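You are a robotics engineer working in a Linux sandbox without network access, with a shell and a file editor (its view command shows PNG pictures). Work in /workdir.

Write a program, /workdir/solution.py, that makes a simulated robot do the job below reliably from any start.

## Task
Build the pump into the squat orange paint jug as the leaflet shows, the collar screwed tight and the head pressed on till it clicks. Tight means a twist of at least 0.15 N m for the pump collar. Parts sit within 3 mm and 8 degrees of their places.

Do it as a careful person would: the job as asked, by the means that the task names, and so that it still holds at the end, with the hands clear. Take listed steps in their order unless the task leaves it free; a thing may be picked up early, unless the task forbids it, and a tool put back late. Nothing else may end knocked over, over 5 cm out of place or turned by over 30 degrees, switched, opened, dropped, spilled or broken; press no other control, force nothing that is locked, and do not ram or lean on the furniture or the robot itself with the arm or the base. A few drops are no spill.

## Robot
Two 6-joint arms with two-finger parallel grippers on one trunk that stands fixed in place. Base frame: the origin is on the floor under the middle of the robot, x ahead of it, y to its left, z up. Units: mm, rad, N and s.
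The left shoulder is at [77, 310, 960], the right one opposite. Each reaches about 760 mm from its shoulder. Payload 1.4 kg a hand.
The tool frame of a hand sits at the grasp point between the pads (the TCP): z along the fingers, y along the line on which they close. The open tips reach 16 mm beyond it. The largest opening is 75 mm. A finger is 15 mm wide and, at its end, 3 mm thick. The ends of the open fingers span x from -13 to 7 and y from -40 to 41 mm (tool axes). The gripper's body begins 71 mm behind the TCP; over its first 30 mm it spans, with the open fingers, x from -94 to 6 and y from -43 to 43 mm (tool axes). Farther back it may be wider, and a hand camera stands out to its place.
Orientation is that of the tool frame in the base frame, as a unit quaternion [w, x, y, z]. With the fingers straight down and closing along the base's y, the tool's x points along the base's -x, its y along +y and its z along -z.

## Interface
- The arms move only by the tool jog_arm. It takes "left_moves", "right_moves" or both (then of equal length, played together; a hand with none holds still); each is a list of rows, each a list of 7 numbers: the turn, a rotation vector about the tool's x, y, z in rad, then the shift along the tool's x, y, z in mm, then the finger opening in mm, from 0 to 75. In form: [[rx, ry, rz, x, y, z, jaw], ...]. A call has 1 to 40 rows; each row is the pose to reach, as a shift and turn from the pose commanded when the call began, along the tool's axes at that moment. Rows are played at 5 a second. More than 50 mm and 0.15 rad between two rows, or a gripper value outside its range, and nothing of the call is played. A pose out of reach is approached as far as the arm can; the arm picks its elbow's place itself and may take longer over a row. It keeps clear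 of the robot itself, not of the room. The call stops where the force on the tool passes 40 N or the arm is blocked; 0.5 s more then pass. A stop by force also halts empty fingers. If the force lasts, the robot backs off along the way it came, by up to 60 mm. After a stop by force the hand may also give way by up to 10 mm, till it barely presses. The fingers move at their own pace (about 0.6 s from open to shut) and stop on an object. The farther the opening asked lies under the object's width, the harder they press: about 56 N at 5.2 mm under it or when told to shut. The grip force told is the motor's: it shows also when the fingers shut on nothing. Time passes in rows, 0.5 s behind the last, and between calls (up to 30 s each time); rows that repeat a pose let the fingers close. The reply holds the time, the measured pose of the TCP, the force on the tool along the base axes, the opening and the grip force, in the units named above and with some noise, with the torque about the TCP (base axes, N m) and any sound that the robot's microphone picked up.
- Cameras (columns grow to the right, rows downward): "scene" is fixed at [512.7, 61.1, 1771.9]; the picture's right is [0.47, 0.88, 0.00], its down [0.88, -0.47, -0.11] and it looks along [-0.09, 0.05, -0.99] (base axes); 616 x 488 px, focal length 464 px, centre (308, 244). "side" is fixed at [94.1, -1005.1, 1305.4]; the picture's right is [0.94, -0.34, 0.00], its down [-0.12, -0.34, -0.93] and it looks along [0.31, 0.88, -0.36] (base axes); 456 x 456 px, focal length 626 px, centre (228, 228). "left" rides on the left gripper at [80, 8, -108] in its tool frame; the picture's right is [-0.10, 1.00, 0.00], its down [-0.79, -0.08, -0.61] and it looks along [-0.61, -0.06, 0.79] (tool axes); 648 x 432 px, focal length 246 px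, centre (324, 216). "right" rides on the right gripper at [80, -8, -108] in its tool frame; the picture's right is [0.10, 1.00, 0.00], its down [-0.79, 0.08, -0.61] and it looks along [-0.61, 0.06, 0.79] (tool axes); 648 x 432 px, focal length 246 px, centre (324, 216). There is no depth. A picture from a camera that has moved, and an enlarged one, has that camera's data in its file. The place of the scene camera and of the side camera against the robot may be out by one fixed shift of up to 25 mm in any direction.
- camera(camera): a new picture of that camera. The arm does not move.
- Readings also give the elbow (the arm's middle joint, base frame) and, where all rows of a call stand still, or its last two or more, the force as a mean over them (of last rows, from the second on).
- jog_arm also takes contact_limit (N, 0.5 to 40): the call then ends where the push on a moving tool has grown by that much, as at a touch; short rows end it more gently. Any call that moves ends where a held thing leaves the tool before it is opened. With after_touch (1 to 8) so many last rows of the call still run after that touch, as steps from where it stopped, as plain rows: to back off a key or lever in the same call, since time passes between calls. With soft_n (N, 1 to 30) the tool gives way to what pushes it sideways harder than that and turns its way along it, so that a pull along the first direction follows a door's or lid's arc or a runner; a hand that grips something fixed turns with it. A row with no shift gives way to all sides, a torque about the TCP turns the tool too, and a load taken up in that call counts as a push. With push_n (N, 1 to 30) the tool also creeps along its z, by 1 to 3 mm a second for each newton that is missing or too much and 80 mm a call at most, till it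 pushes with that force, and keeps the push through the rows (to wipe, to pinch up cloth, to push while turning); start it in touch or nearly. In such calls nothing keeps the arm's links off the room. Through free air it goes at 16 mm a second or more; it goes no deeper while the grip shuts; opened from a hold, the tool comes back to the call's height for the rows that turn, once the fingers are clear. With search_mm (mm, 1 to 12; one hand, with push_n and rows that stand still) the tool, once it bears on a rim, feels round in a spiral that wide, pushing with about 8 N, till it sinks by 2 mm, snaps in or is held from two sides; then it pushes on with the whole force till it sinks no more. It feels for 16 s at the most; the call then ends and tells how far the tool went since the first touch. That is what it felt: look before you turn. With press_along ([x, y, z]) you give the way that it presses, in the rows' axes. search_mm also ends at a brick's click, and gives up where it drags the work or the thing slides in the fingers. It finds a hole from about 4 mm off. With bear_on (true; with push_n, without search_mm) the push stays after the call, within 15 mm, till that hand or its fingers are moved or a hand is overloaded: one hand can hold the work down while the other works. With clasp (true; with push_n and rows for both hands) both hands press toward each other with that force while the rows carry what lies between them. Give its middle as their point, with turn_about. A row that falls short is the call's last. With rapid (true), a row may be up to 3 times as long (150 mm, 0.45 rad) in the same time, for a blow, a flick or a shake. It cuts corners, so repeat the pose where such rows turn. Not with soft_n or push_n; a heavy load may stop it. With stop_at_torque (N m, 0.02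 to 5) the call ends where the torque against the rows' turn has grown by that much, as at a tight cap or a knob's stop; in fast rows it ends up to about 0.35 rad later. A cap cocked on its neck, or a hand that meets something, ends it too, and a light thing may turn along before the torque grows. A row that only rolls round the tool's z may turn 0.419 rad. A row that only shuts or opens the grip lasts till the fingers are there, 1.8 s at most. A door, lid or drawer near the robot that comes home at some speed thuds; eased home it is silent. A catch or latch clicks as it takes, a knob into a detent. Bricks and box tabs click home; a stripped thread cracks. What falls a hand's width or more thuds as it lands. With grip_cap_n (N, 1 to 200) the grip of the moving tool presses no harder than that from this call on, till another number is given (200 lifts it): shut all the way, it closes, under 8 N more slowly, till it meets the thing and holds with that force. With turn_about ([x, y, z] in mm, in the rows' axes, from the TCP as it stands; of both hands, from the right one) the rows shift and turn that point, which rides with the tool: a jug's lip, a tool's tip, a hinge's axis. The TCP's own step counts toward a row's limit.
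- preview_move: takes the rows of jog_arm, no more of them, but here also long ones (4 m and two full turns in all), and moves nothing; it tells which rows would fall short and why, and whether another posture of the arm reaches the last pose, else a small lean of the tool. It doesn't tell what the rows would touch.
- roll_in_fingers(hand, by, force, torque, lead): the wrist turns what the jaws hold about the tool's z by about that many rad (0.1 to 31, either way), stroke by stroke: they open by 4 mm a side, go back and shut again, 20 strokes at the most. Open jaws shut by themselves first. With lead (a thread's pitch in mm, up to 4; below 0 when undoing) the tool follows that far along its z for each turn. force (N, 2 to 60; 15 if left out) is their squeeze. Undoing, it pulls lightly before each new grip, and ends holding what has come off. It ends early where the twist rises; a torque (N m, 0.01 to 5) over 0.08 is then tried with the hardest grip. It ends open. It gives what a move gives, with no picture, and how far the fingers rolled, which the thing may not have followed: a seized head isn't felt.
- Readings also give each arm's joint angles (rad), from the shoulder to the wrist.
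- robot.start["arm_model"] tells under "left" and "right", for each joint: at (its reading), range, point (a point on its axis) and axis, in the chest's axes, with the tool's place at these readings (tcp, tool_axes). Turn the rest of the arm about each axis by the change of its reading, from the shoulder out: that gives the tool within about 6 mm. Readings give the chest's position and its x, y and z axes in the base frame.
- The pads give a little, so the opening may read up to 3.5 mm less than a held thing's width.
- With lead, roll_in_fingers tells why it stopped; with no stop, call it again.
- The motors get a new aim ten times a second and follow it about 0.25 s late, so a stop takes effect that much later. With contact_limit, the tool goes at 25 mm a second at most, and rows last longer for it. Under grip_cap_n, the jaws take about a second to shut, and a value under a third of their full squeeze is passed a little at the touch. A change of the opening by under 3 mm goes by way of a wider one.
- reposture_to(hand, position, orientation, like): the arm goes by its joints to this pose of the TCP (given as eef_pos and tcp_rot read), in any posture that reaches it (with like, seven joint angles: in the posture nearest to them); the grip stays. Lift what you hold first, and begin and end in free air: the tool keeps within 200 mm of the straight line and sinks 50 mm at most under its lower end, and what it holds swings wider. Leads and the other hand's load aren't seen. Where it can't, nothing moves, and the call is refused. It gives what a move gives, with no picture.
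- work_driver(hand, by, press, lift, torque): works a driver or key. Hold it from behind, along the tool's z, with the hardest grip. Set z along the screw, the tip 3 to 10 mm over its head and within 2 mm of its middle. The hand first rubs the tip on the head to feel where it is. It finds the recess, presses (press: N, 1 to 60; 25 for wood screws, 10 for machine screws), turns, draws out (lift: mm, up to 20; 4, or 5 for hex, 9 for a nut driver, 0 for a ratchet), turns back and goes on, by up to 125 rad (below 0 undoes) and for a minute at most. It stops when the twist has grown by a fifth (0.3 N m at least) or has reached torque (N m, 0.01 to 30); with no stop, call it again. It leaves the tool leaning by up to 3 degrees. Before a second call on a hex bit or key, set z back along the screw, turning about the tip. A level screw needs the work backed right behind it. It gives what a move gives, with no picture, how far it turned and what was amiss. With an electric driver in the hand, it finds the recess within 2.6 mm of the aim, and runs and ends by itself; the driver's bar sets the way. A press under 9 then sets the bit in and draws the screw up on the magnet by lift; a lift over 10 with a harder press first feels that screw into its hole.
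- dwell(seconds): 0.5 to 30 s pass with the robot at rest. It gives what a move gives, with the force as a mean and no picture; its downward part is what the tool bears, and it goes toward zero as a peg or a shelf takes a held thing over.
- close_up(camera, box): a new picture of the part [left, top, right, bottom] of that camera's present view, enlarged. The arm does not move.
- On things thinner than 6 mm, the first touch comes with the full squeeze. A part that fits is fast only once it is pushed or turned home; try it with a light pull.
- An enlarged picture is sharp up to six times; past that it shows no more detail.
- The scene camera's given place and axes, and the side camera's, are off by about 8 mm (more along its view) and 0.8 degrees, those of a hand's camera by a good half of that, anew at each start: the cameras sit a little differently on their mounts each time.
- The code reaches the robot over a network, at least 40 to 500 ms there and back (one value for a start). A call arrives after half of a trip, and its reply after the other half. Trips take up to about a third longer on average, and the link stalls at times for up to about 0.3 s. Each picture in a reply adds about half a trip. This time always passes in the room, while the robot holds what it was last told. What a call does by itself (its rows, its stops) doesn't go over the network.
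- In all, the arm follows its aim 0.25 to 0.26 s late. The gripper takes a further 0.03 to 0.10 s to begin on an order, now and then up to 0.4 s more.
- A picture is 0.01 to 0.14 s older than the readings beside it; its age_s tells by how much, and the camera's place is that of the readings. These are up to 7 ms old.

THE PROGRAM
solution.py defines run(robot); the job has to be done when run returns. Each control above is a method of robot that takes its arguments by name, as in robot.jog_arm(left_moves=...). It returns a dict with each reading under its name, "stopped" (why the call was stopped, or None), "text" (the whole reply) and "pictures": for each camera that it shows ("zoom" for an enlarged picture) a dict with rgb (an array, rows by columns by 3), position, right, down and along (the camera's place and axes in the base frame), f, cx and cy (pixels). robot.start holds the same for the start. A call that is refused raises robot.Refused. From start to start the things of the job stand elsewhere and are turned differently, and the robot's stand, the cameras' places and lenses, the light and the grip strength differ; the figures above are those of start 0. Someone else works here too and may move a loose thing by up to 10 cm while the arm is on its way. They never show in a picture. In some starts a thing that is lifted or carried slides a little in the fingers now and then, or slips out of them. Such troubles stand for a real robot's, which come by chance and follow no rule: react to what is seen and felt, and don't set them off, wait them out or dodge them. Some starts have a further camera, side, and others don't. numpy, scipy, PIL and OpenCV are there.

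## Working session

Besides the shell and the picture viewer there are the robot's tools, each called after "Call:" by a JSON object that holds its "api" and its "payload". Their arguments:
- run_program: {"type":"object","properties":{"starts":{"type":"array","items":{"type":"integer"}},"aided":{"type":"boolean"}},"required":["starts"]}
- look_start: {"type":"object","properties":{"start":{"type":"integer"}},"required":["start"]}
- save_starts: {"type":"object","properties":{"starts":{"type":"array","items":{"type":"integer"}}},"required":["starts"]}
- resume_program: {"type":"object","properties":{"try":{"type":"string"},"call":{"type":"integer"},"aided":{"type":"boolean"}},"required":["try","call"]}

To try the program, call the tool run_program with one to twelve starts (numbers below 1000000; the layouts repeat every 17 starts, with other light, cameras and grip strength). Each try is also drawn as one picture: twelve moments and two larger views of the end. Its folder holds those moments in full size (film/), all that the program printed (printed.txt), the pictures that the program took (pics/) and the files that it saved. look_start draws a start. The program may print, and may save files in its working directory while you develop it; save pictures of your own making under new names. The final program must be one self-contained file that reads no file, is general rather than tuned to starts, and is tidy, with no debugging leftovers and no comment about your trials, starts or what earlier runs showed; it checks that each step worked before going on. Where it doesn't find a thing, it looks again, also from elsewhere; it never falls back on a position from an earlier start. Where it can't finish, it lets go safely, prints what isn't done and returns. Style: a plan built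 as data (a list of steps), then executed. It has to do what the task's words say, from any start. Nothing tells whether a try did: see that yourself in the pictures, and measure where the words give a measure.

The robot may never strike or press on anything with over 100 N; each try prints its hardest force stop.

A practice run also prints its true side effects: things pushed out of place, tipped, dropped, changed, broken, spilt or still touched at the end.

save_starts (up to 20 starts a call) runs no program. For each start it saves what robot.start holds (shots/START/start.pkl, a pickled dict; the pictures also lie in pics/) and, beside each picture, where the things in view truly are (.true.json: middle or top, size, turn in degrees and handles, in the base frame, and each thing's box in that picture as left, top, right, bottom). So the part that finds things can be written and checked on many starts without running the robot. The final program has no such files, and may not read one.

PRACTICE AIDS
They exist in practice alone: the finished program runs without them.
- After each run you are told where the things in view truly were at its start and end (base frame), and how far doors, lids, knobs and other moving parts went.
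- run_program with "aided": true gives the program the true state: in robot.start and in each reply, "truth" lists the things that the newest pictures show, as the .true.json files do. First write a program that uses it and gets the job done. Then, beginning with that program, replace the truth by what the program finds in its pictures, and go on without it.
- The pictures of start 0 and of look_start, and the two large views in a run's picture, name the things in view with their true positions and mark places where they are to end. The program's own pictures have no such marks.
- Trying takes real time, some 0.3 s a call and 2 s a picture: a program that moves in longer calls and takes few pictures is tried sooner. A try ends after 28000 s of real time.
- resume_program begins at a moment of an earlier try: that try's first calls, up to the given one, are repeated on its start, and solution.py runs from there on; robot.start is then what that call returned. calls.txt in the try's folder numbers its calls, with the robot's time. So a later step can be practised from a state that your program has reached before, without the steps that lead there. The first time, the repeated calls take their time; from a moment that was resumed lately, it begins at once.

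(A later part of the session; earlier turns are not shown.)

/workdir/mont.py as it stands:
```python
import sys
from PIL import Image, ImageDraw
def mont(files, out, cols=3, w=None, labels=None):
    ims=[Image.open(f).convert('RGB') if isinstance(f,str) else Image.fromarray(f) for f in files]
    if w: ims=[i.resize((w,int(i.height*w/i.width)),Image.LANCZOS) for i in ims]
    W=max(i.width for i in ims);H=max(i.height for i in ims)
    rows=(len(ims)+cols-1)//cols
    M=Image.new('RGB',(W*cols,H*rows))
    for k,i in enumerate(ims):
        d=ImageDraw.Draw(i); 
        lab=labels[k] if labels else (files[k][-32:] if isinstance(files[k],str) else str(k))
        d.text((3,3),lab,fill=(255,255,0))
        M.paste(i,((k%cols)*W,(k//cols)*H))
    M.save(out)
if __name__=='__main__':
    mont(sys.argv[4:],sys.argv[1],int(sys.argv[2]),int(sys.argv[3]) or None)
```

```bash
cd /workdir; awk 'NR%4==0' /tmp/mon.txt | tr '\n' ';'; echo; awk '/===== 3/,0' runs/031_start17/dev.log | cut -c1-200 | head -48
```

```text
23:27:16 1689 36 2.89;23:35:16 1687 33 2.81;23:43:17 1423 27 1.49;23:51:17 1038 18 1.68;23:59:17 515 3 0.16;00:07:18 372 0 1.07;
===== 3 put the spring on the ball
GRIP spring right lean 45 yaw 45
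  #90 drive l 27 asked [-250.7  360.1   10.7] err [ 0.7 -0.8 -1.2] F [0.8 0.6 0.9] w 74.9 q3 2.1
  #91 drive r 20 asked [-122.8  184.5 -103.6] err [0.1 2.4 3.4] F [0.2 0.2 1. ] w 48.7 q3 1.4
p041 #92 right f245 0.6s dtool [ 3.3  6.1 -1.7] spring:70/0.75 piston:77/0.93 board:264/0.95 rightF:71/0.84 rightF:72/0.98
  #93 drive r 9 asked [ -5.3 -10.6 -31.8] err [-1.2  2.   1.1] F [-3.6 -2.9  1. ] w 36.9 q3 1.5
  #94 settle r True calls 2 from [ 5.6 10.5 31.9] left [ 0.8 -0.6  0.7] tol 2.0 2.5
p042 #95 right f671 0.5s dtool [-2.3  3.  -0.3] spring:184/0.63 piston:81/0.95 board:279/0.90 rightF:112/0.85 rightF:126/0.97
  #96 drive r 5 asked [  1.6  -2.2 -10.9] err [-0.9 -1.  -0.7] F [-1.3 -0.3  1.9] w 32.3 q3 1.5
  #96 settle r True calls 1 from [-1.6  2.3 10.9] left [-0.9 -1.  -0.7] tol 1.5 2.5
p043 #97 right f865 0.6s dtool [1.1 0.7 0.5] spring:217/0.57 board:196/0.89 rightF:153/0.96 rightF:171/0.95
p044 #97 right f865 0.6s dtool [0.1 0.1 0.1] spring:186/0.66 board:194/0.93 rightF:153/0.96 rightF:171/0.95
  #102 settle r True calls 5 from [ 1.7 -0.4  6.4] left [ 0.9 -0.6  1.1] tol 1.0 1.0
  #103 jaws r 0 -> 17.9 F [-1.5 -1.1  0.2] grip 15.5
  #104 drive r 10 asked [-0. -0. 40.] err [-0.  -1.2 -2.6] F [ 0.4  0.  -1.9] w 17.9 q3 1.5
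p045 #105 right f754 0.6s dtool [-0.5 -1.6 -0.8] held [ 0.1  0.1 -0.3  0.  -0.1 -0. ] spring:181/0.69 board:334/0.94 rightF:110/0.96 rightF:129/0.94
  #106 drive r 23 asked [ 128.1 -178.3  124.6] err [ 0.2 -0.4  2. ] F [5.2 2.6 2.2] w 17.9 q3 1.1
  #107 drive l 27 asked [ 248.7 -362.2  -14. ] err [ 0.2 -1.1  2.5] F [-3.8  1.5 -1.9] w 74.9 q3 1.1
p046 #108 left f245 0.7s dtool [1.8 4.2 0.2] held [-3.7 -0.  -2.7 -0.  -6.5  0. ] jug:78/0.98 barrel:72/0.91 spring:20/0.77 collar:80/0.94 ring:38/0.93 head:55/0.88 block:64/0.95 leftF:82/0.98 leftF:7
p047 #109 right f245 0.6s dtool [-1.9  6.9  1.5] held [ 0.9 -0.  -0.1  0.1 -0.  -0.1] jug:44/0.94 barrel:124/0.87 spring:53/0.90 rightF:64/0.97 rightF:66/0.99
p048 #110 left f1082 0.7s dtool [-0.  -0.1 -0.2] held [ 0.2 -0.  -0.3 -0.  -0.7  0. ] jug:86/0.84 barrel:327/0.93 spring:95/0.41 leftF:82/0.93 rightF:41/0.91
p049 #110 left f1082 0.5s dtool [0.2 0.4 0.1] held [-4.8 -0.  -1.3  0.1  4.1 -0.1] jug:86/0.87 barrel:340/0.93 spring:109/0.60 leftF:82/0.93 rightF:42/0.85
  #111 drive r 8 asked [  1.    3.7 -31.5] err [ 0.1 -0.6  0.2] F [-1.4 -0.5  1.4] w 17.9 q3 1.1
  #111 settle r True calls 1 from [ 0.3 -3.3 31.9] left [ 0.2 -0.5  0.3] tol 0.7 2.0
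p050 #112 left f1473 0.7s dtool [ 0.1 -0.  -0.4] held [-0.6 -0.  -0.3  0.2  0.6 -0.2] jug:183/0.86 barrel:426/0.93 spring:140/0.59 rightF:45/0.96
p051 #112 left f1473 0.5s dtool [ 0.2  0.1 -0.3] held [-0.6  0.  -1.  -0.1  1.9  0.1] jug:184/0.86 barrel:419/0.93 spring:140/0.63 rightF:48/0.96
p052 #113 right f982 0.5s dtool [ 2.1 -2.1 -1.4] held [ 0.2  0.  -0.8 -0.1  0.3  0.1] jug:166/0.76 barrel:438/0.89 spring:104/0.74 rightF:40/0.95 rightF:48/0.94
  #114 settle r True calls 1 from [ 0.4 -3.2  1.9] left [-0.5  0.3 -1. ] tol 0.7 2.0
p053 #115 left f1473 0.7s dtool [ 0.1  0.1 -0.1] held [-0.5  0.  -0.2  0.   0.6 -0. ] jug:181/0.85 barrel:360/0.94 spring:142/0.60 rightF:60/0.96
p054 #115 left f1473 0.6s dtool [ 0.1  0.  -0.1] held [ 2.3  0.   2.   0.   0.5 -0. ] jug:182/0.86 barrel:342/0.94 spring:122/0.53 rightF:61/0.93
p055 #115 left f1473 0.6s dtool [ 0.1  0.  -0.2] held [ 0.3  0.3  0.2  1.6  0.  -1.9] jug:183/0.87 barrel:345/0.94 spring:142/0.57 rightF:61/0.93
TROUBLE call 115 pic 56 Lost('lost sight of the spring')
  #116 bear r 6 push 0 asked [ 0.  0. 20.] err [ 0.4 -1.  -2.3] F [ 3.2  1.7 -1. ] T10 [ 0.  -0.7 -0.2] w 17.9
  #117 drive l 27 asked [-251.7  358.9   12.1] err [-0.7 -0.2 -1.3] F [1.6 0.5 0.7] w 74.9 q3 2.1
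  #118 drive r 3 asked [-0.   0.2  0.4] err [-0.6 -0.2 -1.2] F [ 3.1  2.8 -0.1] w 17.9 q3 1.2
  #119 drive l 27 asked [ 250.7 -359.1  -13.2] err [ 1.3 -3.2  1.2] F [-7.2  2.3 -1.7] w 74.9 q3 1.0
p056 #120 left f245 0.5s dtool [0.5 0.4 0.4] held [-1.5 -0.  -0.5 -0.  -0.5  0. ] jug:78/0.97 barrel:73/0.89 spring:23/0.83 collar:80/0.91 ring:38/0.93 head:55/0.88 block:64/0.95 leftF:82/0.98 leftF:7
p057 #121 right f245 0.4s dtool [ 0.3  0.8 -0.5] held [ 0.3 -0.3 -0.4 -0.6  0.3  0.8] jug:59/0.93 barrel:125/0.87 spring:55/0.74 rightF:61/0.96 rightF:62/0.99
p058 #122 left f1061 0.7s dtool [-0.2  0.3  0.2] held [-0.2  0.   0.2  0.1  0.7 -0.1] jug:89/0.88 barrel:324/0.95 spring:105/0.64 leftF:95/0.93 rightF:70/0.97
  #123 drive r 6 asked [  0.7   0.6 -17.8] err [ 0.4  0.4 -1.1] F [1.7 0.8 2. ] w 17.9 q3 1.2
  #123 settle r True calls 1 from [-1.1 -0.2 17.7] left [ 0.4  0.4 -1.1] tol 0.7 2.0
p059 #124 left f1473 0.5s dtool [-1.2 -0.9  0.3] held [ 0.2 -0.  -0.2 -0.  -0.9  0. ] jug:197/0.63 barrel:357/0.91 spring:139/0.61 rightF:62/0.95
p060 #125 right f964 0.5s dtool [0.3 0.4 0.1] held [ 0.1  0.  -0.4  0.1  0.1 -0.1] jug:147/0.72 barrel:387/0.92 spring:114/0.69 rightF:52/0.95 rightF:61/0.94
  #126 bear r 6 push 0 asked [  0.2   0.3 -13.9] err [ 0.4  0.1 13. ] F [-2.5 -1.2  5.7] T10 [-0.5  1.7 -0.1] w 17.9
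p061 #127 left f1473 0.7s dtool [-0.1 -0.   0.2] held [-0.1 -0.  -0.7 -0.   0.4  0. ] jug:47/0.62 barrel:322/0.93 spring:136/0.59 leftF:13/0.95 rightF:102/0.97
p062 #127 left f1473 0.6s dtool [0.  0.  0.1] held [-0.1  0.  -0.4  0.   0.4 -0. ] jug:50/0.65 barrel:322/0.93 spring:136/0.61 leftF:13/0.95 rightF:103/0.97
CATCH spring 152.8 -14.0 -> 152.4 off 0.3 tilt 0.7
  #128 bear r 4 push 0 asked [0.  0.  2.5] err [ 0.2 -0.7 -1.1] F [-2.  -0.6 -0.7] T10 [ 0.1 -0.8 -0.1] w 17.9
```

```bash
cd /workdir && awk '/===== 1/,0' runs/031_start22/dev.log | cut -c1-190 | head -42
```

```text
===== 1 put the barrel into the jug
GRIP barrel left lean 60 yaw -23
  #11 drive l 22 asked [ 197.7 -285.2  -37.7] err [-0.7  2.2 -1.7] F [-0.2  1.3  0.5] w 56.0 q3 2.2
p008 #12 left f245 0.8s dtool [0.5 4.5 5.1] jug:138/0.96 barrel:211/0.96 head:11/1.00 board:15/0.93 block:34/0.99 leftF:71/0.98 leftF:69/1.00
  #13 drive l 9 asked [ -0.2  -7.3 -33.7] err [-0.1 -3.4  2.2] F [-1.6  1.   0.1] w 39.9 q3 2.2
  #14 settle l True calls 2 from [ 0.3  7.4 33.8] left [ 0.5 -1.   2.2] tol 2.0 2.5
p009 #15 left f649 0.7s dtool [-0.3 -1.6  0.1] jug:80/0.97 barrel:508/0.98 leftF:123/0.98 leftF:107/0.99
  #16 drive l 5 asked [ -0.3   2.6 -12.5] err [ 0.7 -1.2  1.2] F [ 0.1 -1.2  1. ] w 39.9 q3 2.2
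  #16 settle l True calls 1 from [ 0.3 -2.5 12.5] left [ 0.7 -1.3  1.3] tol 1.5 2.5
p010 #17 left f842 0.7s dtool [ 0.1 -0.5  0.4] jug:6/0.99 barrel:431/0.95 leftF:163/0.97 leftF:145/0.97
  #20 settle l True calls 3 from [ 0.9 -1.8  6.7] left [-0.1 -0.3 -0.2] tol 1.0 1.0
  #21 jaws l 0 -> 25.6 F [-1.4 -0.1  0.7] grip 26.0
  #22 drive l 20 asked [ -0.   0. 100.] err [-0.6  1.2 -0.7] F [ 0.9 -0.1 -1.5] w 25.6 q3 2.0
p011 #23 left f731 0.7s dtool [ 0. -0.  0.] held [-0.4  0.  -0.1  0.2  0.3 -0.4] barrel:409/0.98 leftF:98/0.96 leftF:84/0.95
  #24 drive l 14 asked [  50.1 -196.5   44.3] err [ 0.8 -0.8  1.3] F [-3.9  3.6 -2.2] w 25.6 q3 1.0
  #25 drive r 16 asked [136.9 207.7 -51.1] err [ 0.  -0.3 -1.3] F [-1.5 -0.4 -0.1] w 74.8 q3 2.0
p012 #26 right f245 0.6s dtool [-1.6 -3.6 -0.2] held [ 0.6  0.  -1.2  0.3  0.1 -0.5] jug:129/0.95 barrel:64/0.94 ball:12/0.89 spring:29/0.88 piston:38/0.97 collar:60/0.97 head:92/0.92 board:
p013 #27 left f245 0.5s dtool [-0.8 -1.   0.7] held [-0.4  0.2  1.3 -0.3  0.6  0.5] barrel:208/0.98 leftF:66/0.98 leftF:64/0.99
p014 #28 right f786 0.6s dtool [ 0.7 -0.1  0.4] held [ 0.1  0.  -0.3  0.  -0.3 -0. ] jug:225/0.96 barrel:181/0.96 board:26/0.99 rightF:134/0.97 rightF:157/0.96
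  #29 drive l 6 asked [  1.5  -5.8 -20. ] err [ 0.3  0.6 -0.8] F [-1.8  1.6 -0.7] w 25.6 q3 1.1
  #29 settle l True calls 1 from [-5.   2.7 20. ] left [-0.3  1.1 -0.8] tol 2.1 2.0
p015 #30 right f1473 0.8s dtool [0.2 0.3 0.2] held [-0.1 -0.   0.3 -0.   0.1  0. ] jug:406/0.98 barrel:134/0.99 rightF:117/0.91
p016 #31 left f816 0.5s dtool [0.1 0.1 0.2] held [ 0.2 -0.1  0.1  0.   0.  -0.1] barrel:298/0.96
  #32 drive l 13 asked [ -2.1  -1.3 -61.9] err [-0.3  0.1  1.2] F [-0.8  0.6  0.6] w 25.5 q3 1.3
  #32 settle l True calls 1 from [ 1.7  1.6 61.8] left [-0.4  0.2  1.1] tol 0.7 2.0
p017 #33 right f1473 0.8s dtool [0.2 0.3 0.5] held [-0.1  0.   1.6  0.   0.2 -0.1] jug:356/0.98 barrel:188/0.93 rightF:116/0.91
p018 #34 left f865 0.7s dtool [ 0.7  0.5 -0. ] held [ 0.3 -0.  -0.3 -0.  -0.1  0. ] jug:406/0.38 barrel:205/0.94 head:76/0.23
p019 #34 left f865 0.6s dtool [-0.6 -0.1 -0.4] held [ 1.  -0.1 -2.1 -0.  -1.4  0.1] jug:443/0.62 barrel:254/0.95 head:129/0.30
  #35 settle l True calls 1 from [ 2.9 -7.9 -3.4] left [ 0.4  0.2 -1.4] tol 0.7 2.0
p020 #36 right f1473 0.9s dtool [-0.2  1.   0.3] held [-0.   0.   0.1  0.   0.5 -0. ] jug:343/0.43 barrel:187/0.94 rightF:58/0.96
p021 #36 right f1473 0.7s dtool [ 0.1  0.2 -0. ] held [-0.7  0.   1.7  0.3  0.7 -0.6] jug:355/0.98 barrel:206/0.93 rightF:58/0.96
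p022 #37 left f914 0.8s dtool [-0.4 -0.7  0.3] held [ 0.3  0.  -0.2 -0.3  0.   0.5] jug:367/0.36 barrel:217/0.96 head:80/0.22
p023 #37 left f914 0.7s dtool [-0.  -1.5 -0.3] held [ 0.6 -0.  -1.4 -0.3 -0.6  0.6] jug:429/0.56 barrel:246/0.97 head:112/0.31
p024 #37 left f914 0.7s dtool [-0.2 -0.8 -0.6] held [ 0.6 -0.  -1.4 -0.3 -0.6  0.6] jug:428/0.59 barrel:247/0.97 head:124/0.28
TROUBLE call 37 pic 25 Lost('lost sight of the jug')
  #38 bear l 16 push 0 asked [ 0.  0. 80.] err [ 0.1 -0.1 -3.1] F [-2.6  3.1 -1.4] T10 [-0.1 -0.3  0. ] w 25.5
p025 #39 scene f670 0.3s dtool held [ 4.5 -1.1 -1.7 -0.2  0.6  0.1] jug:63/0.94 barrel:60/0.90 piston:8/0.95 ring:34/0.92 head:42/0.94 board:89/0.91 block:53/1.01 leftF:16/0.90 leftF:16/0.79
p026 #40 scene f2106 0.8s dtool held [-5.1 -1.4 -0.1 -1.2 -0.5  1.8] jug:209/0.93 barrel:171/0.82 head:102/0.92 board:17/0.84 block:91/1.00 leftF:54/0.78 leftF:57/0.67
SPOT jug scene True [550.2 -95.1 739.2] yaw -0 [555.0, -93.0, 807.0]
  #41 drive l 4 asked [ 8.9 -7.2 24.8] err [-0.7  0.6 -0.7] F [-1.2  2.  -1.6] w 25.5 q3 1.0
  #42 drive r 6 asked [-12.5  24.1   1.2] err [-0.4  1.7 -1.1] F [ 1.   0.1 -0.5] w 74.8 q3 2.0
p027 #43 right f245 0.8s dtool [-0.9 -0.3 -1.1] held [ 0.4  0.1  0.3  0.2  0.4 -0.3] jug:128/0.94 barrel:68/0.63 ball:12/0.88 spring:31/0.95 piston:40/0.98 collar:44/0.96 head:87/0.93 board:
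```

```bash
cd /workdir && python3 mont.py v/a.png 3 520 runs/031_start17/p04[235].jpg runs/031_start17/p05[23].jpg runs/031_start17/p061.jpg runs/031_start22/p01[789].jpg
```

```text
(no output)
```

View /workdir/v/a.png

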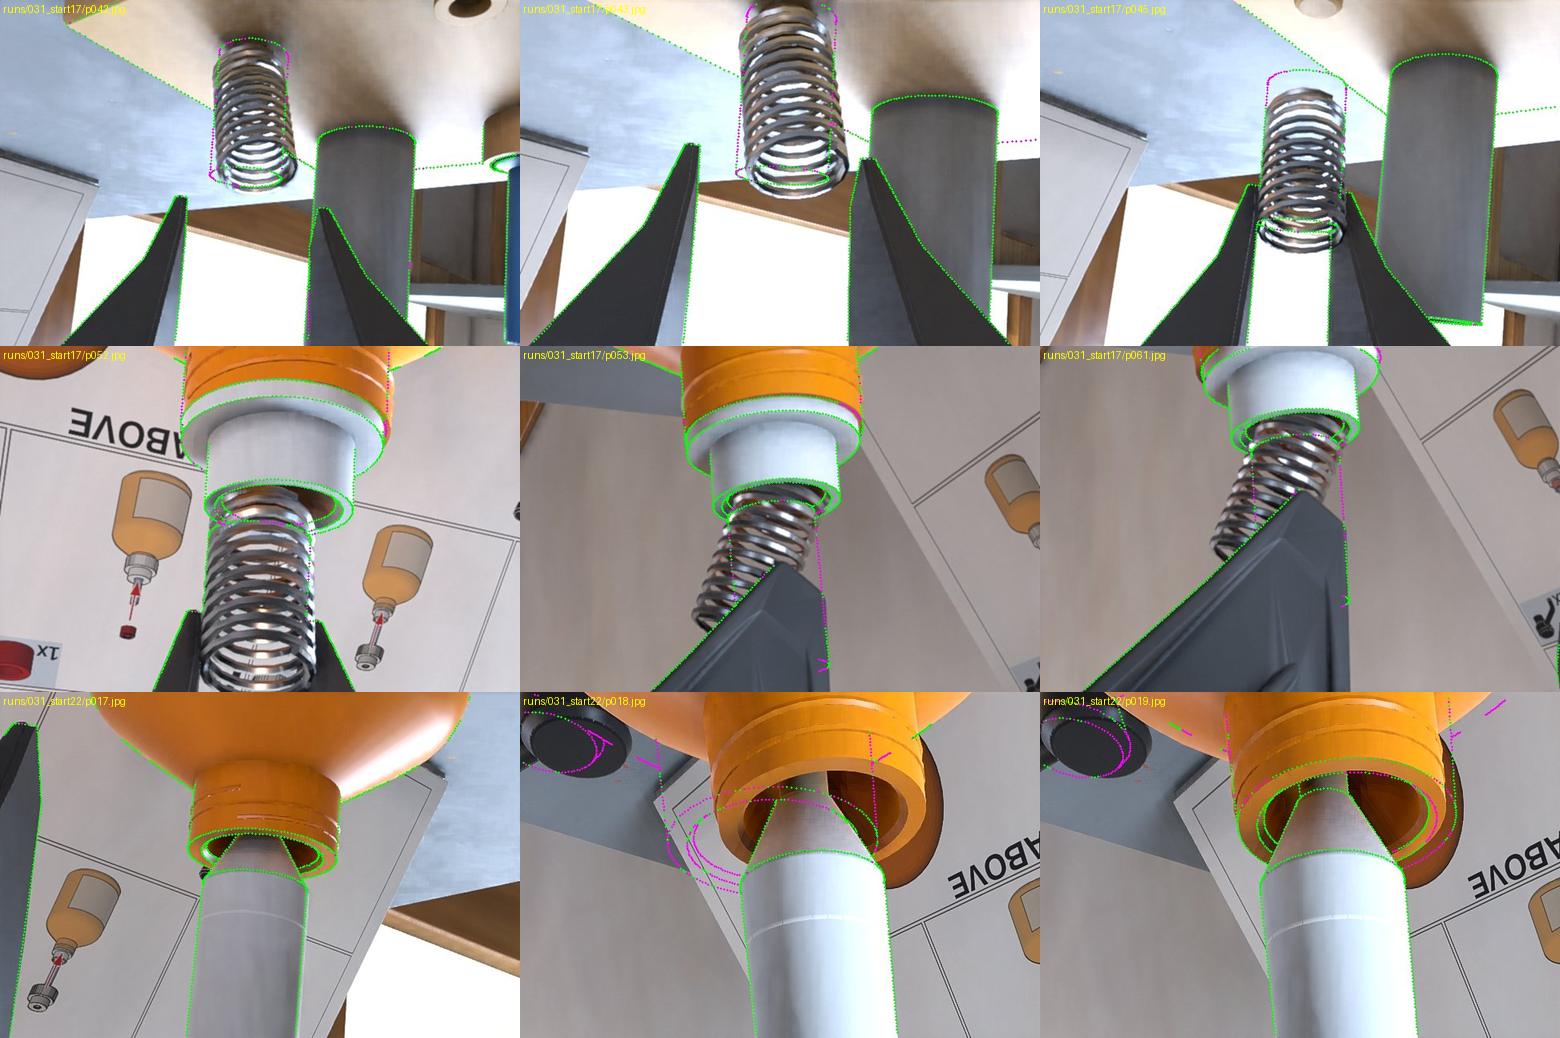

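```bash
cd /workdir; ls; wc -l src/*.py
```

```text
__pycache__
build.py
calib.py
cams.pkl
core.py
dev.py
dv.py
exp_parts.py
kerr_2.pkl
kin.py
mont.py
p.pkl
p2.pkl
pf.pkl
pics
pump.py
pump_031.py
refit.py
replay.py
runs
shapes0.py
shots
solution.py
src
src_old1
src_old2
start0
t1.py
t10.py
t11.py
t12.py
t13.py
t14.py
t15.py
t2.py
t3.py
t4.py
t5.py
t6.py
t7.py
t8.py
t9.py
v
  265 src/a_geom.py
   84 src/b_parts.py
  283 src/c_sight.py
  231 src/d_arm.py
  289 src/e_shop.py
  185 src/f_find.py
  535 src/g_job.py
 1872 total
```

```bash
cd /workdir; cat src/a_geom.py src/b_parts.py
```

```text
from dataclasses import dataclass

import cv2
import numpy as np
from scipy.spatial import ConvexHull
from scipy.spatial.distance import cdist
from scipy.spatial.transform import Rotation

UP = np.array([0.0, 0.0, 1.0])


# ---------------------------------------------------------------- rigid motions

def rot(vector):
    return cv2.Rodrigues(np.asarray(vector, float).reshape(3, 1))[0]


def rotvec(matrix):
    return Rotation.from_matrix(matrix[:3, :3]).as_rotvec()


def pose(position=(0, 0, 0), turn=None):
    T = np.eye(4)
    T[:3, 3] = position
    if turn is not None:
        T[:3, :3] = turn
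    return T


def upright(x, y, z, yaw=0.0):
    return pose((x, y, z), rot(UP * yaw))


def inv(T):
    return pose(-T[:3, :3].T @ T[:3, 3], T[:3, :3].T)


def apply(T, points):
    return np.asarray(points, float) @ T[:3, :3].T + T[:3, 3]


def squared(axes):
    """The rotation nearest to a set of rounded axes."""
    u, _, v = np.linalg.svd(axes)
    return u @ v


def nudge(twist):
    return pose(twist[:3], rot(twist[3:]))


def twist_of(T):
    return np.r_[T[:3, 3], rotvec(T)]


def unit(v):
    v = np.asarray(v, float)
    return v / np.maximum(np.linalg.norm(v, axis=-1, keepdims=True), 1e-12)


def yaw_of(T):
    return np.arctan2(T[1, 0], T[0, 0])


def wrap(angle):
    return (angle + np.pi) % (2 * np.pi) - np.pi


def tilt_of(T):
    return np.arccos(np.clip(T[2, 2], -1, 1))


def strides(poses):
    """The distances and the angles between one pose and the next."""
    turns = Rotation.from_matrix(poses[:-1, :3, :3].swapaxes(1, 2) @ poses[1:, :3, :3]).magnitude()
    return np.linalg.norm(np.diff(poses[:, :3, 3], axis=0), axis=1), turns


def swing(a, b):
    """The shortest turn that takes direction a to direction b."""
    axis = np.cross(a, b) + [1e-11, 0, 0]
    return rot(unit(axis) * np.arctan2(np.linalg.norm(axis), np.dot(a, b)))


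# ---------------------------------------------------------------- shapes

class Lathe:
    """A solid of revolution about z. The profile runs counter-clockwise in (r, z); a third entry marks a crease."""

    def __init__(self, profile, at=None, drawn=True):
        self.T = np.eye(4) if at is None else at
        self.rz = np.array([p[:2] for p in profile], float)
        self.creases = [i for i, p in enumerate(profile) if len(p) > 2]
        self.drawn = drawn
        step = unit(np.diff(self.rz, axis=0))
        self.normals = np.c_[step[:, 1], -step[:, 0]]
        low, high = self.rz[:, 1].min(), self.rz[:, 1].max()
        self.centre = apply(self.T, (0, 0, (low + high) / 2))
        self.reach = np.hypot(self.rz[:, 0].max(), (high - low) / 2)

    def outline(self, eye, spacing):
        """Points on the creases and limbs as seen from eye, with their tangents and outward normals."""
        e = apply(inv(self.T), eye)
        found = []
        for i in self.creases:
            r, z = self.rz[i]
            n = unit(self.normals[max(i - 1, 0)] + self.normals[min(i, len(self.normals) - 1)])
            a = np.linspace(0, 2 * np.pi, int(np.clip(2 * np.pi * r / spacing, 12, 160)), endpoint=False)
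            out = np.c_[np.cos(a), np.sin(a), 0 * a]
            found.append((r * out + z * UP, np.cross(UP, out), n[0] * out + n[1] * UP))
        away, bearing = np.hypot(e[0], e[1]), np.arctan2(e[1], e[0])
        for (p, q), n in zip(zip(self.rz, self.rz[1:]), self.normals):
            if n[0] < 0.05:
                continue
            cosine = (p[0] + (p[1] - e[2]) * n[1] / n[0]) / max(away, 1e-6)
            count = int(np.linalg.norm(q - p) / spacing + 0.6)
            if abs(cosine) > 0.98 or count < 1:
                continue
            rz = p + (q - p) * ((np.arange(count) + 0.5) / count)[:, None]
            for a in bearing + np.arccos(cosine) * np.array([1, -1]):
                out = np.array([np.cos(a), np.sin(a), 0])
                ones = np.ones((count, 1))
                found.append((rz[:, :1] * out + rz[:, 1:] * UP, ones * (n[0] * UP - n[1] * out),
                              ones * (n[0] * out + n[1] * UP)))
        if not found:
            return np.zeros((3, 0, 3))
        points, tangents, normals = (np.concatenate(x) for x in zip(*found))
        return apply(self.T, points), tangents @ self.T[:3, :3].T, normals @ self.T[:3, :3].T

    def hides(self, eye, points):
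        """Whether the solid lies between the eye and each point."""
        back = inv(self.T)
        e = apply(back, eye)
        d = apply(back, points) - e
        (r0, z0), (r1, z1) = self.rz[:-1].T, self.rz[1:].T
        z1 = np.where(np.abs(z1 - z0) < 1e-3, z0 + 1e-3, z1)
        slope = (r1 - r0) / (z1 - z0)
        u, v = r0 + slope * (e[2] - z0), slope * d[:, 2:]
        a = (d[:, :2] ** 2).sum(1)[:, None] - v * v
        b = (d[:, :2] @ e[:2])[:, None] - u * v
        c = e[:2] @ e[:2] - u * u
        disc = b * b - a * c
        root, a = np.sqrt(np.maximum(disc, 0)), np.where(np.abs(a) < 1e-9, 1e-9, a)
        hit = np.zeros(len(d), bool)
        for t in ((-b - root) / a, (-b + root) / a):
            s = (e[2] + t * d[:, 2:] - z0) / (z1 - z0)
            hit |= ((disc > 0) & (t > 0) & (t < 1) & (s >= 0) & (s <= 1)).any(1)
        return hit

    def skin(self):
        rz = np.concatenate([np.linspace(p, q, int(np.linalg.norm(q - p) / 15) + 1, endpoint=False)
                             for p, q in zip(self.rz, self.rz[1:])])
        a = np.arange(8) * np.pi / 4
        return apply(self.T, np.concatenate([np.c_[r * np.cos(a), r * np.sin(a), 0 * a + z] for r, z in rz if r > 1]))

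    def gap(self, points):
        """Distance of each point from the solid with its holes filled."""
        local = apply(inv(self.T), points)
        rz = np.stack([np.hypot(local[..., 0], local[..., 1]), local[..., 2]], -1)
        low, high = np.minimum(self.rz[:-1], self.rz[1:]), np.maximum(self.rz[:-1], self.rz[1:])
        gaps = np.full(rz.shape[:-1], np.inf)
        for (_, z0), (r, z1) in zip(low, high):
            out, over = rz[..., 0] - r, np.maximum(z0 - rz[..., 1], rz[..., 1] - z1)
            gaps = np.minimum(gaps, np.hypot(out.clip(0), over.clip(0)) + np.maximum(out, over).clip(None, 0))
        return gaps


class Hull:
    """A convex solid, of which the listed straight edges are looked for."""

    def __init__(self, corners, edges=()):
        corners = np.array(corners, float)
        self.planes = np.unique(ConvexHull(corners).equations.round(6), axis=0)
        self.edges = np.array(edges, float).reshape(-1, 2, 3)
        self.drawn = len(edges) > 0
        self.centre = corners.mean(0)
        self.reach = np.linalg.norm(corners - self.centre, axis=1).max()

    def outline(self, eye, spacing):
        found = []
        for p, q in self.edges:
            count = int(np.clip(np.linalg.norm(q - p) / spacing, 1, 80))
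            gaps = self.planes @ np.r_[(p + q) / 2, 1]
            normal = unit(self.planes[gaps > gaps.max() - 0.3, :3].sum(0))
            ones = np.ones((count, 1))
            found.append((p + (q - p) * ((np.arange(count) + 0.5) / count)[:, None], ones * unit(q - p), ones * normal))
        return tuple(np.concatenate(x) for x in zip(*found))

    def hides(self, eye, points):
        start = self.planes @ np.r_[eye, 1]
        rate = (points - eye) @ self.planes[:, :3].T
        rate = np.where(np.abs(rate) < 1e-9, 1e-9, rate)
        t = -start / rate
        enter = np.where(rate < 0, t, 0).max(1)
        leave = np.where(rate > 0, t, 1).min(1)
        return enter < leave

    def gap(self, points):
        return (points @ self.planes[:, :3].T + self.planes[:, 3]).max(-1)


def box(xs, ys, zs, rims=()):
    """A box; its rim is looked for at each of the heights in rims."""
    round_it = [(xs[0], ys[0]), (xs[1], ys[0]), (xs[1], ys[1]), (xs[0], ys[1])]
    edges = [((*round_it[i - 1], z), (*round_it[i], z)) for z in rims for i in range(4)]
    return Hull([(*xy, z) for xy in round_it for z in zs], edges)


def rod(start, end, radius, drawn=True):
    way = np.subtract(end, start)
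    length = np.linalg.norm(way)
    return Lathe([(0, 0), (radius, 0), (radius, length), (0, length)], pose(start, swing(UP, unit(way))), drawn)


class Ball:
    def __init__(self, centre, radius):
        self.centre, self.reach, self.drawn = np.array(centre, float), radius, True

    def outline(self, eye, spacing):
        to_eye = eye - self.centre
        rise = self.reach / np.linalg.norm(to_eye)
        a = np.linspace(0, 2 * np.pi, int(np.clip(2 * np.pi * self.reach / spacing, 12, 160)), endpoint=False)
        axes = swing(UP, unit(to_eye))
        normals = np.c_[np.c_[np.cos(a), np.sin(a)] * np.sqrt(1 - rise ** 2), 0 * a + rise] @ axes.T
        return self.centre + self.reach * normals, unit(np.cross(axes[:, 2], normals)), normals

    def hides(self, eye, points):
        return passes_within(eye, points, self.centre, self.reach)

    def skin(self):
        return self.centre + self.reach * np.r_[np.eye(3), -np.eye(3)]

    def gap(self, points):
        return np.linalg.norm(points - self.centre, axis=-1) - self.reach


class Label:
    """A rectangle wrapped on an upright cylinder, with its middle toward -y."""

    def __init__(self, radius, half_angle, low, high):
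        self.radius, self.half_angle, self.low, self.high = radius, half_angle, low, high
        self.centre, self.reach, self.drawn = UP * (low + high) / 2, radius + high - low, True

    def outline(self, eye, spacing):
        arc = np.linspace(-1, 1, int(np.clip(self.radius * self.half_angle / spacing, 6, 60))) * self.half_angle
        side = np.linspace(self.low + 2, self.high - 2, int(np.clip((self.high - self.low) / spacing, 4, 40)))
        a = np.r_[arc, arc, 0 * side + arc[0], 0 * side + arc[-1]]
        z = np.r_[0 * arc + self.low, 0 * arc + self.high, side, side]
        out = np.c_[np.sin(a), -np.cos(a), 0 * a]
        points = self.radius * out + z[:, None] * UP
        tangents = np.where((np.arange(len(a)) < 2 * len(arc))[:, None], np.cross(UP, out), UP)
        facing = (unit(eye - points) * out).sum(1) > 0.25
        return points[facing], tangents[facing], out[facing]

    def hides(self, eye, points):
        return np.zeros(len(points), bool)

    def gap(self, points):
        return np.full(points.shape[:-1], np.inf)


def passes_within(eye, points, centre, radius):
    d = points - eye
    t = np.clip(d @ (centre - eye) / (d * d).sum(1), 0, 1)
    return np.linalg.norm(eye + t[:, None] * d - centre, axis=1) < radius
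# ---------------------------------------------------------------- the things of the job and the hands (mm)

EDGE = True
TABLE = 740.0
NECK_TOP = 134.4
LABEL_HALF = np.radians(66)


def slab(half_x, half_y, height):
    return [box((-half_x, half_x), (-half_y, half_y), (0, height - 0.6), rims=(0,)),
            box((0.3 - half_x, half_x - 0.3), (0.3 - half_y, half_y - 0.3), (1, height - 0.3), rims=(height - 0.3,))]


SHAPES = {
    "jug": [Lathe([(0, 0), (45, 0), (49.4, 0.7, EDGE), (52.35, 7.3), (52.35, 80.6), (51.5, 88), (47.7, 95.1),
                   (40.4, 100.9), (29, 109), (19, 116.3), (19, NECK_TOP, EDGE), (15.65, NECK_TOP, EDGE),
                   (14.4, 133.2, EDGE), (14.4, 100), (0, 100)])],
    "label": [Label(52.5, LABEL_HALF, 13.6, 66)],
    "barrel": [Lathe([(0, 0), (3.6, 0, EDGE), (4.45, 1), (4.45, 54.5), (5.4, 54.5, EDGE), (13.5, 68.8, EDGE),
                      (13.5, 122.1), (18.5, 122.1, EDGE), (18.5, 125.1, EDGE), (13.5, 125.1), (13.5, 137.2, EDGE),
                      (11.7, 137.2, EDGE), (10.4, 136, EDGE), (10.4, 80), (0, 80)])],
    "ball": [Ball((0, 0, 7), 7)],
    "spring": [Lathe([(0, 0), (9.2, 0, EDGE), (9.2, 33.2, EDGE), (0, 33.2)])],
    "piston": [Lathe([(0, 0), (9, 0, EDGE), (9.93, 1.15), (9.93, 13.9, EDGE), (5.94, 16), (5.94, 69.1),
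                      (4.95, 70.2, EDGE), (0, 70.2)])],
    "collar": [Lathe([(0, 0), (24.1, 0, EDGE), (24.1, 18.6, EDGE), (17.5, 18.6), (17.5, 32.1, EDGE),
                      (6.7, 32.1, EDGE), (6.7, 10), (0, 10)])],
    "ring": [Lathe([(0, 0), (11.4, 0, EDGE), (11.4, 13, EDGE), (7.1, 13, EDGE), (6.6, 1), (0, 1)])],
    "head": [Lathe([(0, 0), (9.35, 0, EDGE), (9.35, 10.9), (13.9, 12.8, EDGE), (16.5, 25, EDGE), (13.9, 27.9, EDGE),
                    (0, 27.9)]),
             rod((0, -17, 19), (0, -57, 19), 3.95), rod((0, -61, 19), (0, -64.4, 7), 3.95)],
    "board": slab(75, 60, 11.9) + [
        Lathe([(0, 12), (17.8, 12, EDGE), (17.8, 95.3, EDGE), (14.7, 95.3, EDGE), (14.7, 13), (0, 13)], pose((-35, 25, 0))),
        Lathe([(0, 12), (13.3, 12), (13.3, 25.7), (10.9, 25.7, EDGE), (10.9, 13), (0, 13)], pose((-35, -30, 0)))],
    "block": slab(45, 35, 11.7) + [rod((-20, 0, 11), (-20, 0, 22), 5, drawn=False),
                                   rod((22, 0, 11), (22, 0, 36), 8, drawn=False)],
}

# Where the parts stand on their holders, and their play there (mm and degrees).
HOLDERS = {
    "barrel": ("board", upright(-35, 25, 12), [0.5, 0.5, 0.2, 0.8, 0.8, 0]),
    "piston": ("board", upright(-35, -30, 12), [0.5, 0.5, 0.2, 0.8, 0.8, 0]),
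    "spring": ("board", upright(40, 25, 12), [0.5, 0.5, 0.2, 0.8, 0.8, 0]),
    "ball": ("board", upright(40, -30, 14), [0.5, 0.5, 0.3, 0, 0, 0]),
    "head": ("block", upright(-20, 0, 22.15, np.pi / 2), [0.4, 0.4, 0.3, 1, 1, 2]),
}

PAD = np.array([0.5, 0.0, 10.0])
FINGER = ((16, -5.7, 0.1, 3.0), (-10.6, -27.3, 0.5, 7.6), (-50.3, -67.4, 4.2, 24.0), (-64, -94, 4.2, 24.6))
PALM = [box((-94, 6), (-45, 45), (-101, -64)), rod((-43, 0, -101), (-43, 0, -250), 34, drawn=False)]


def finger(sign):
    """One finger with its pad at y = 0. FINGER lists its sections as z, back edge, inner face and outer face."""
    solids = []
    for k, sections in enumerate(zip(FINGER, FINGER[1:])):
        corners = [(x, sign * y, z) for z, back, inner, outer in sections for x in (back, 6.5) for y in (inner, outer)]
        edges = [(corners[3], corners[7]), (corners[0], corners[4]), (corners[2], corners[3]), (corners[2], corners[0])]
        solids.append(Hull(corners, edges[:(4, 2, 0)[k]]))
    return solids


def camera_mount(sign):
    along = unit([-0.609, -0.0595 * sign, 0.7909])
    down = unit(np.cross(along, [-0.0973 * sign, 0.9953, 0]))
    return pose((80, 8 * sign, -107.7), np.c_[np.cross(down, along), down, along])


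def hand_spheres(opening):
    """Rows of x, y, z and radius that cover a hand, with more room to spare the farther they lie from the tips."""
    rows = [(x, y, -84, 28) for x in (-78, -44, -10) for y in (-32, 0, 32)]
    rows += [(-43, 0, z, 55) for z in (-135, -185, -235)] + [(86, 0, -116, 25), (55, 0, -128, 18), (25, 0, -135, 18)]
    levels = np.array(FINGER[::-1])
    for z in (14.5, 9, 2, -6, -15, -25, -37, -50):
        back, inner, outer = (np.interp(z, levels[:, 0], levels[:, k]) for k in (1, 2, 3))
        radius = (outer - inner) / 2
        rows += [(x, sign * (opening / 2 + inner + radius), z, radius + (14.5 - z) * 0.08)
                 for x in np.linspace(back + radius, 6.5 - radius, 4) for sign in (1, -1)]
    return np.array(rows, float)


def leaning(yaw, lean):
    """The tool's axes with the fingers closing level and pointing down and toward yaw."""
    return rot(UP * yaw) @ rot([0, -lean, 0]) @ np.diag([-1.0, 1.0, -1.0])
```

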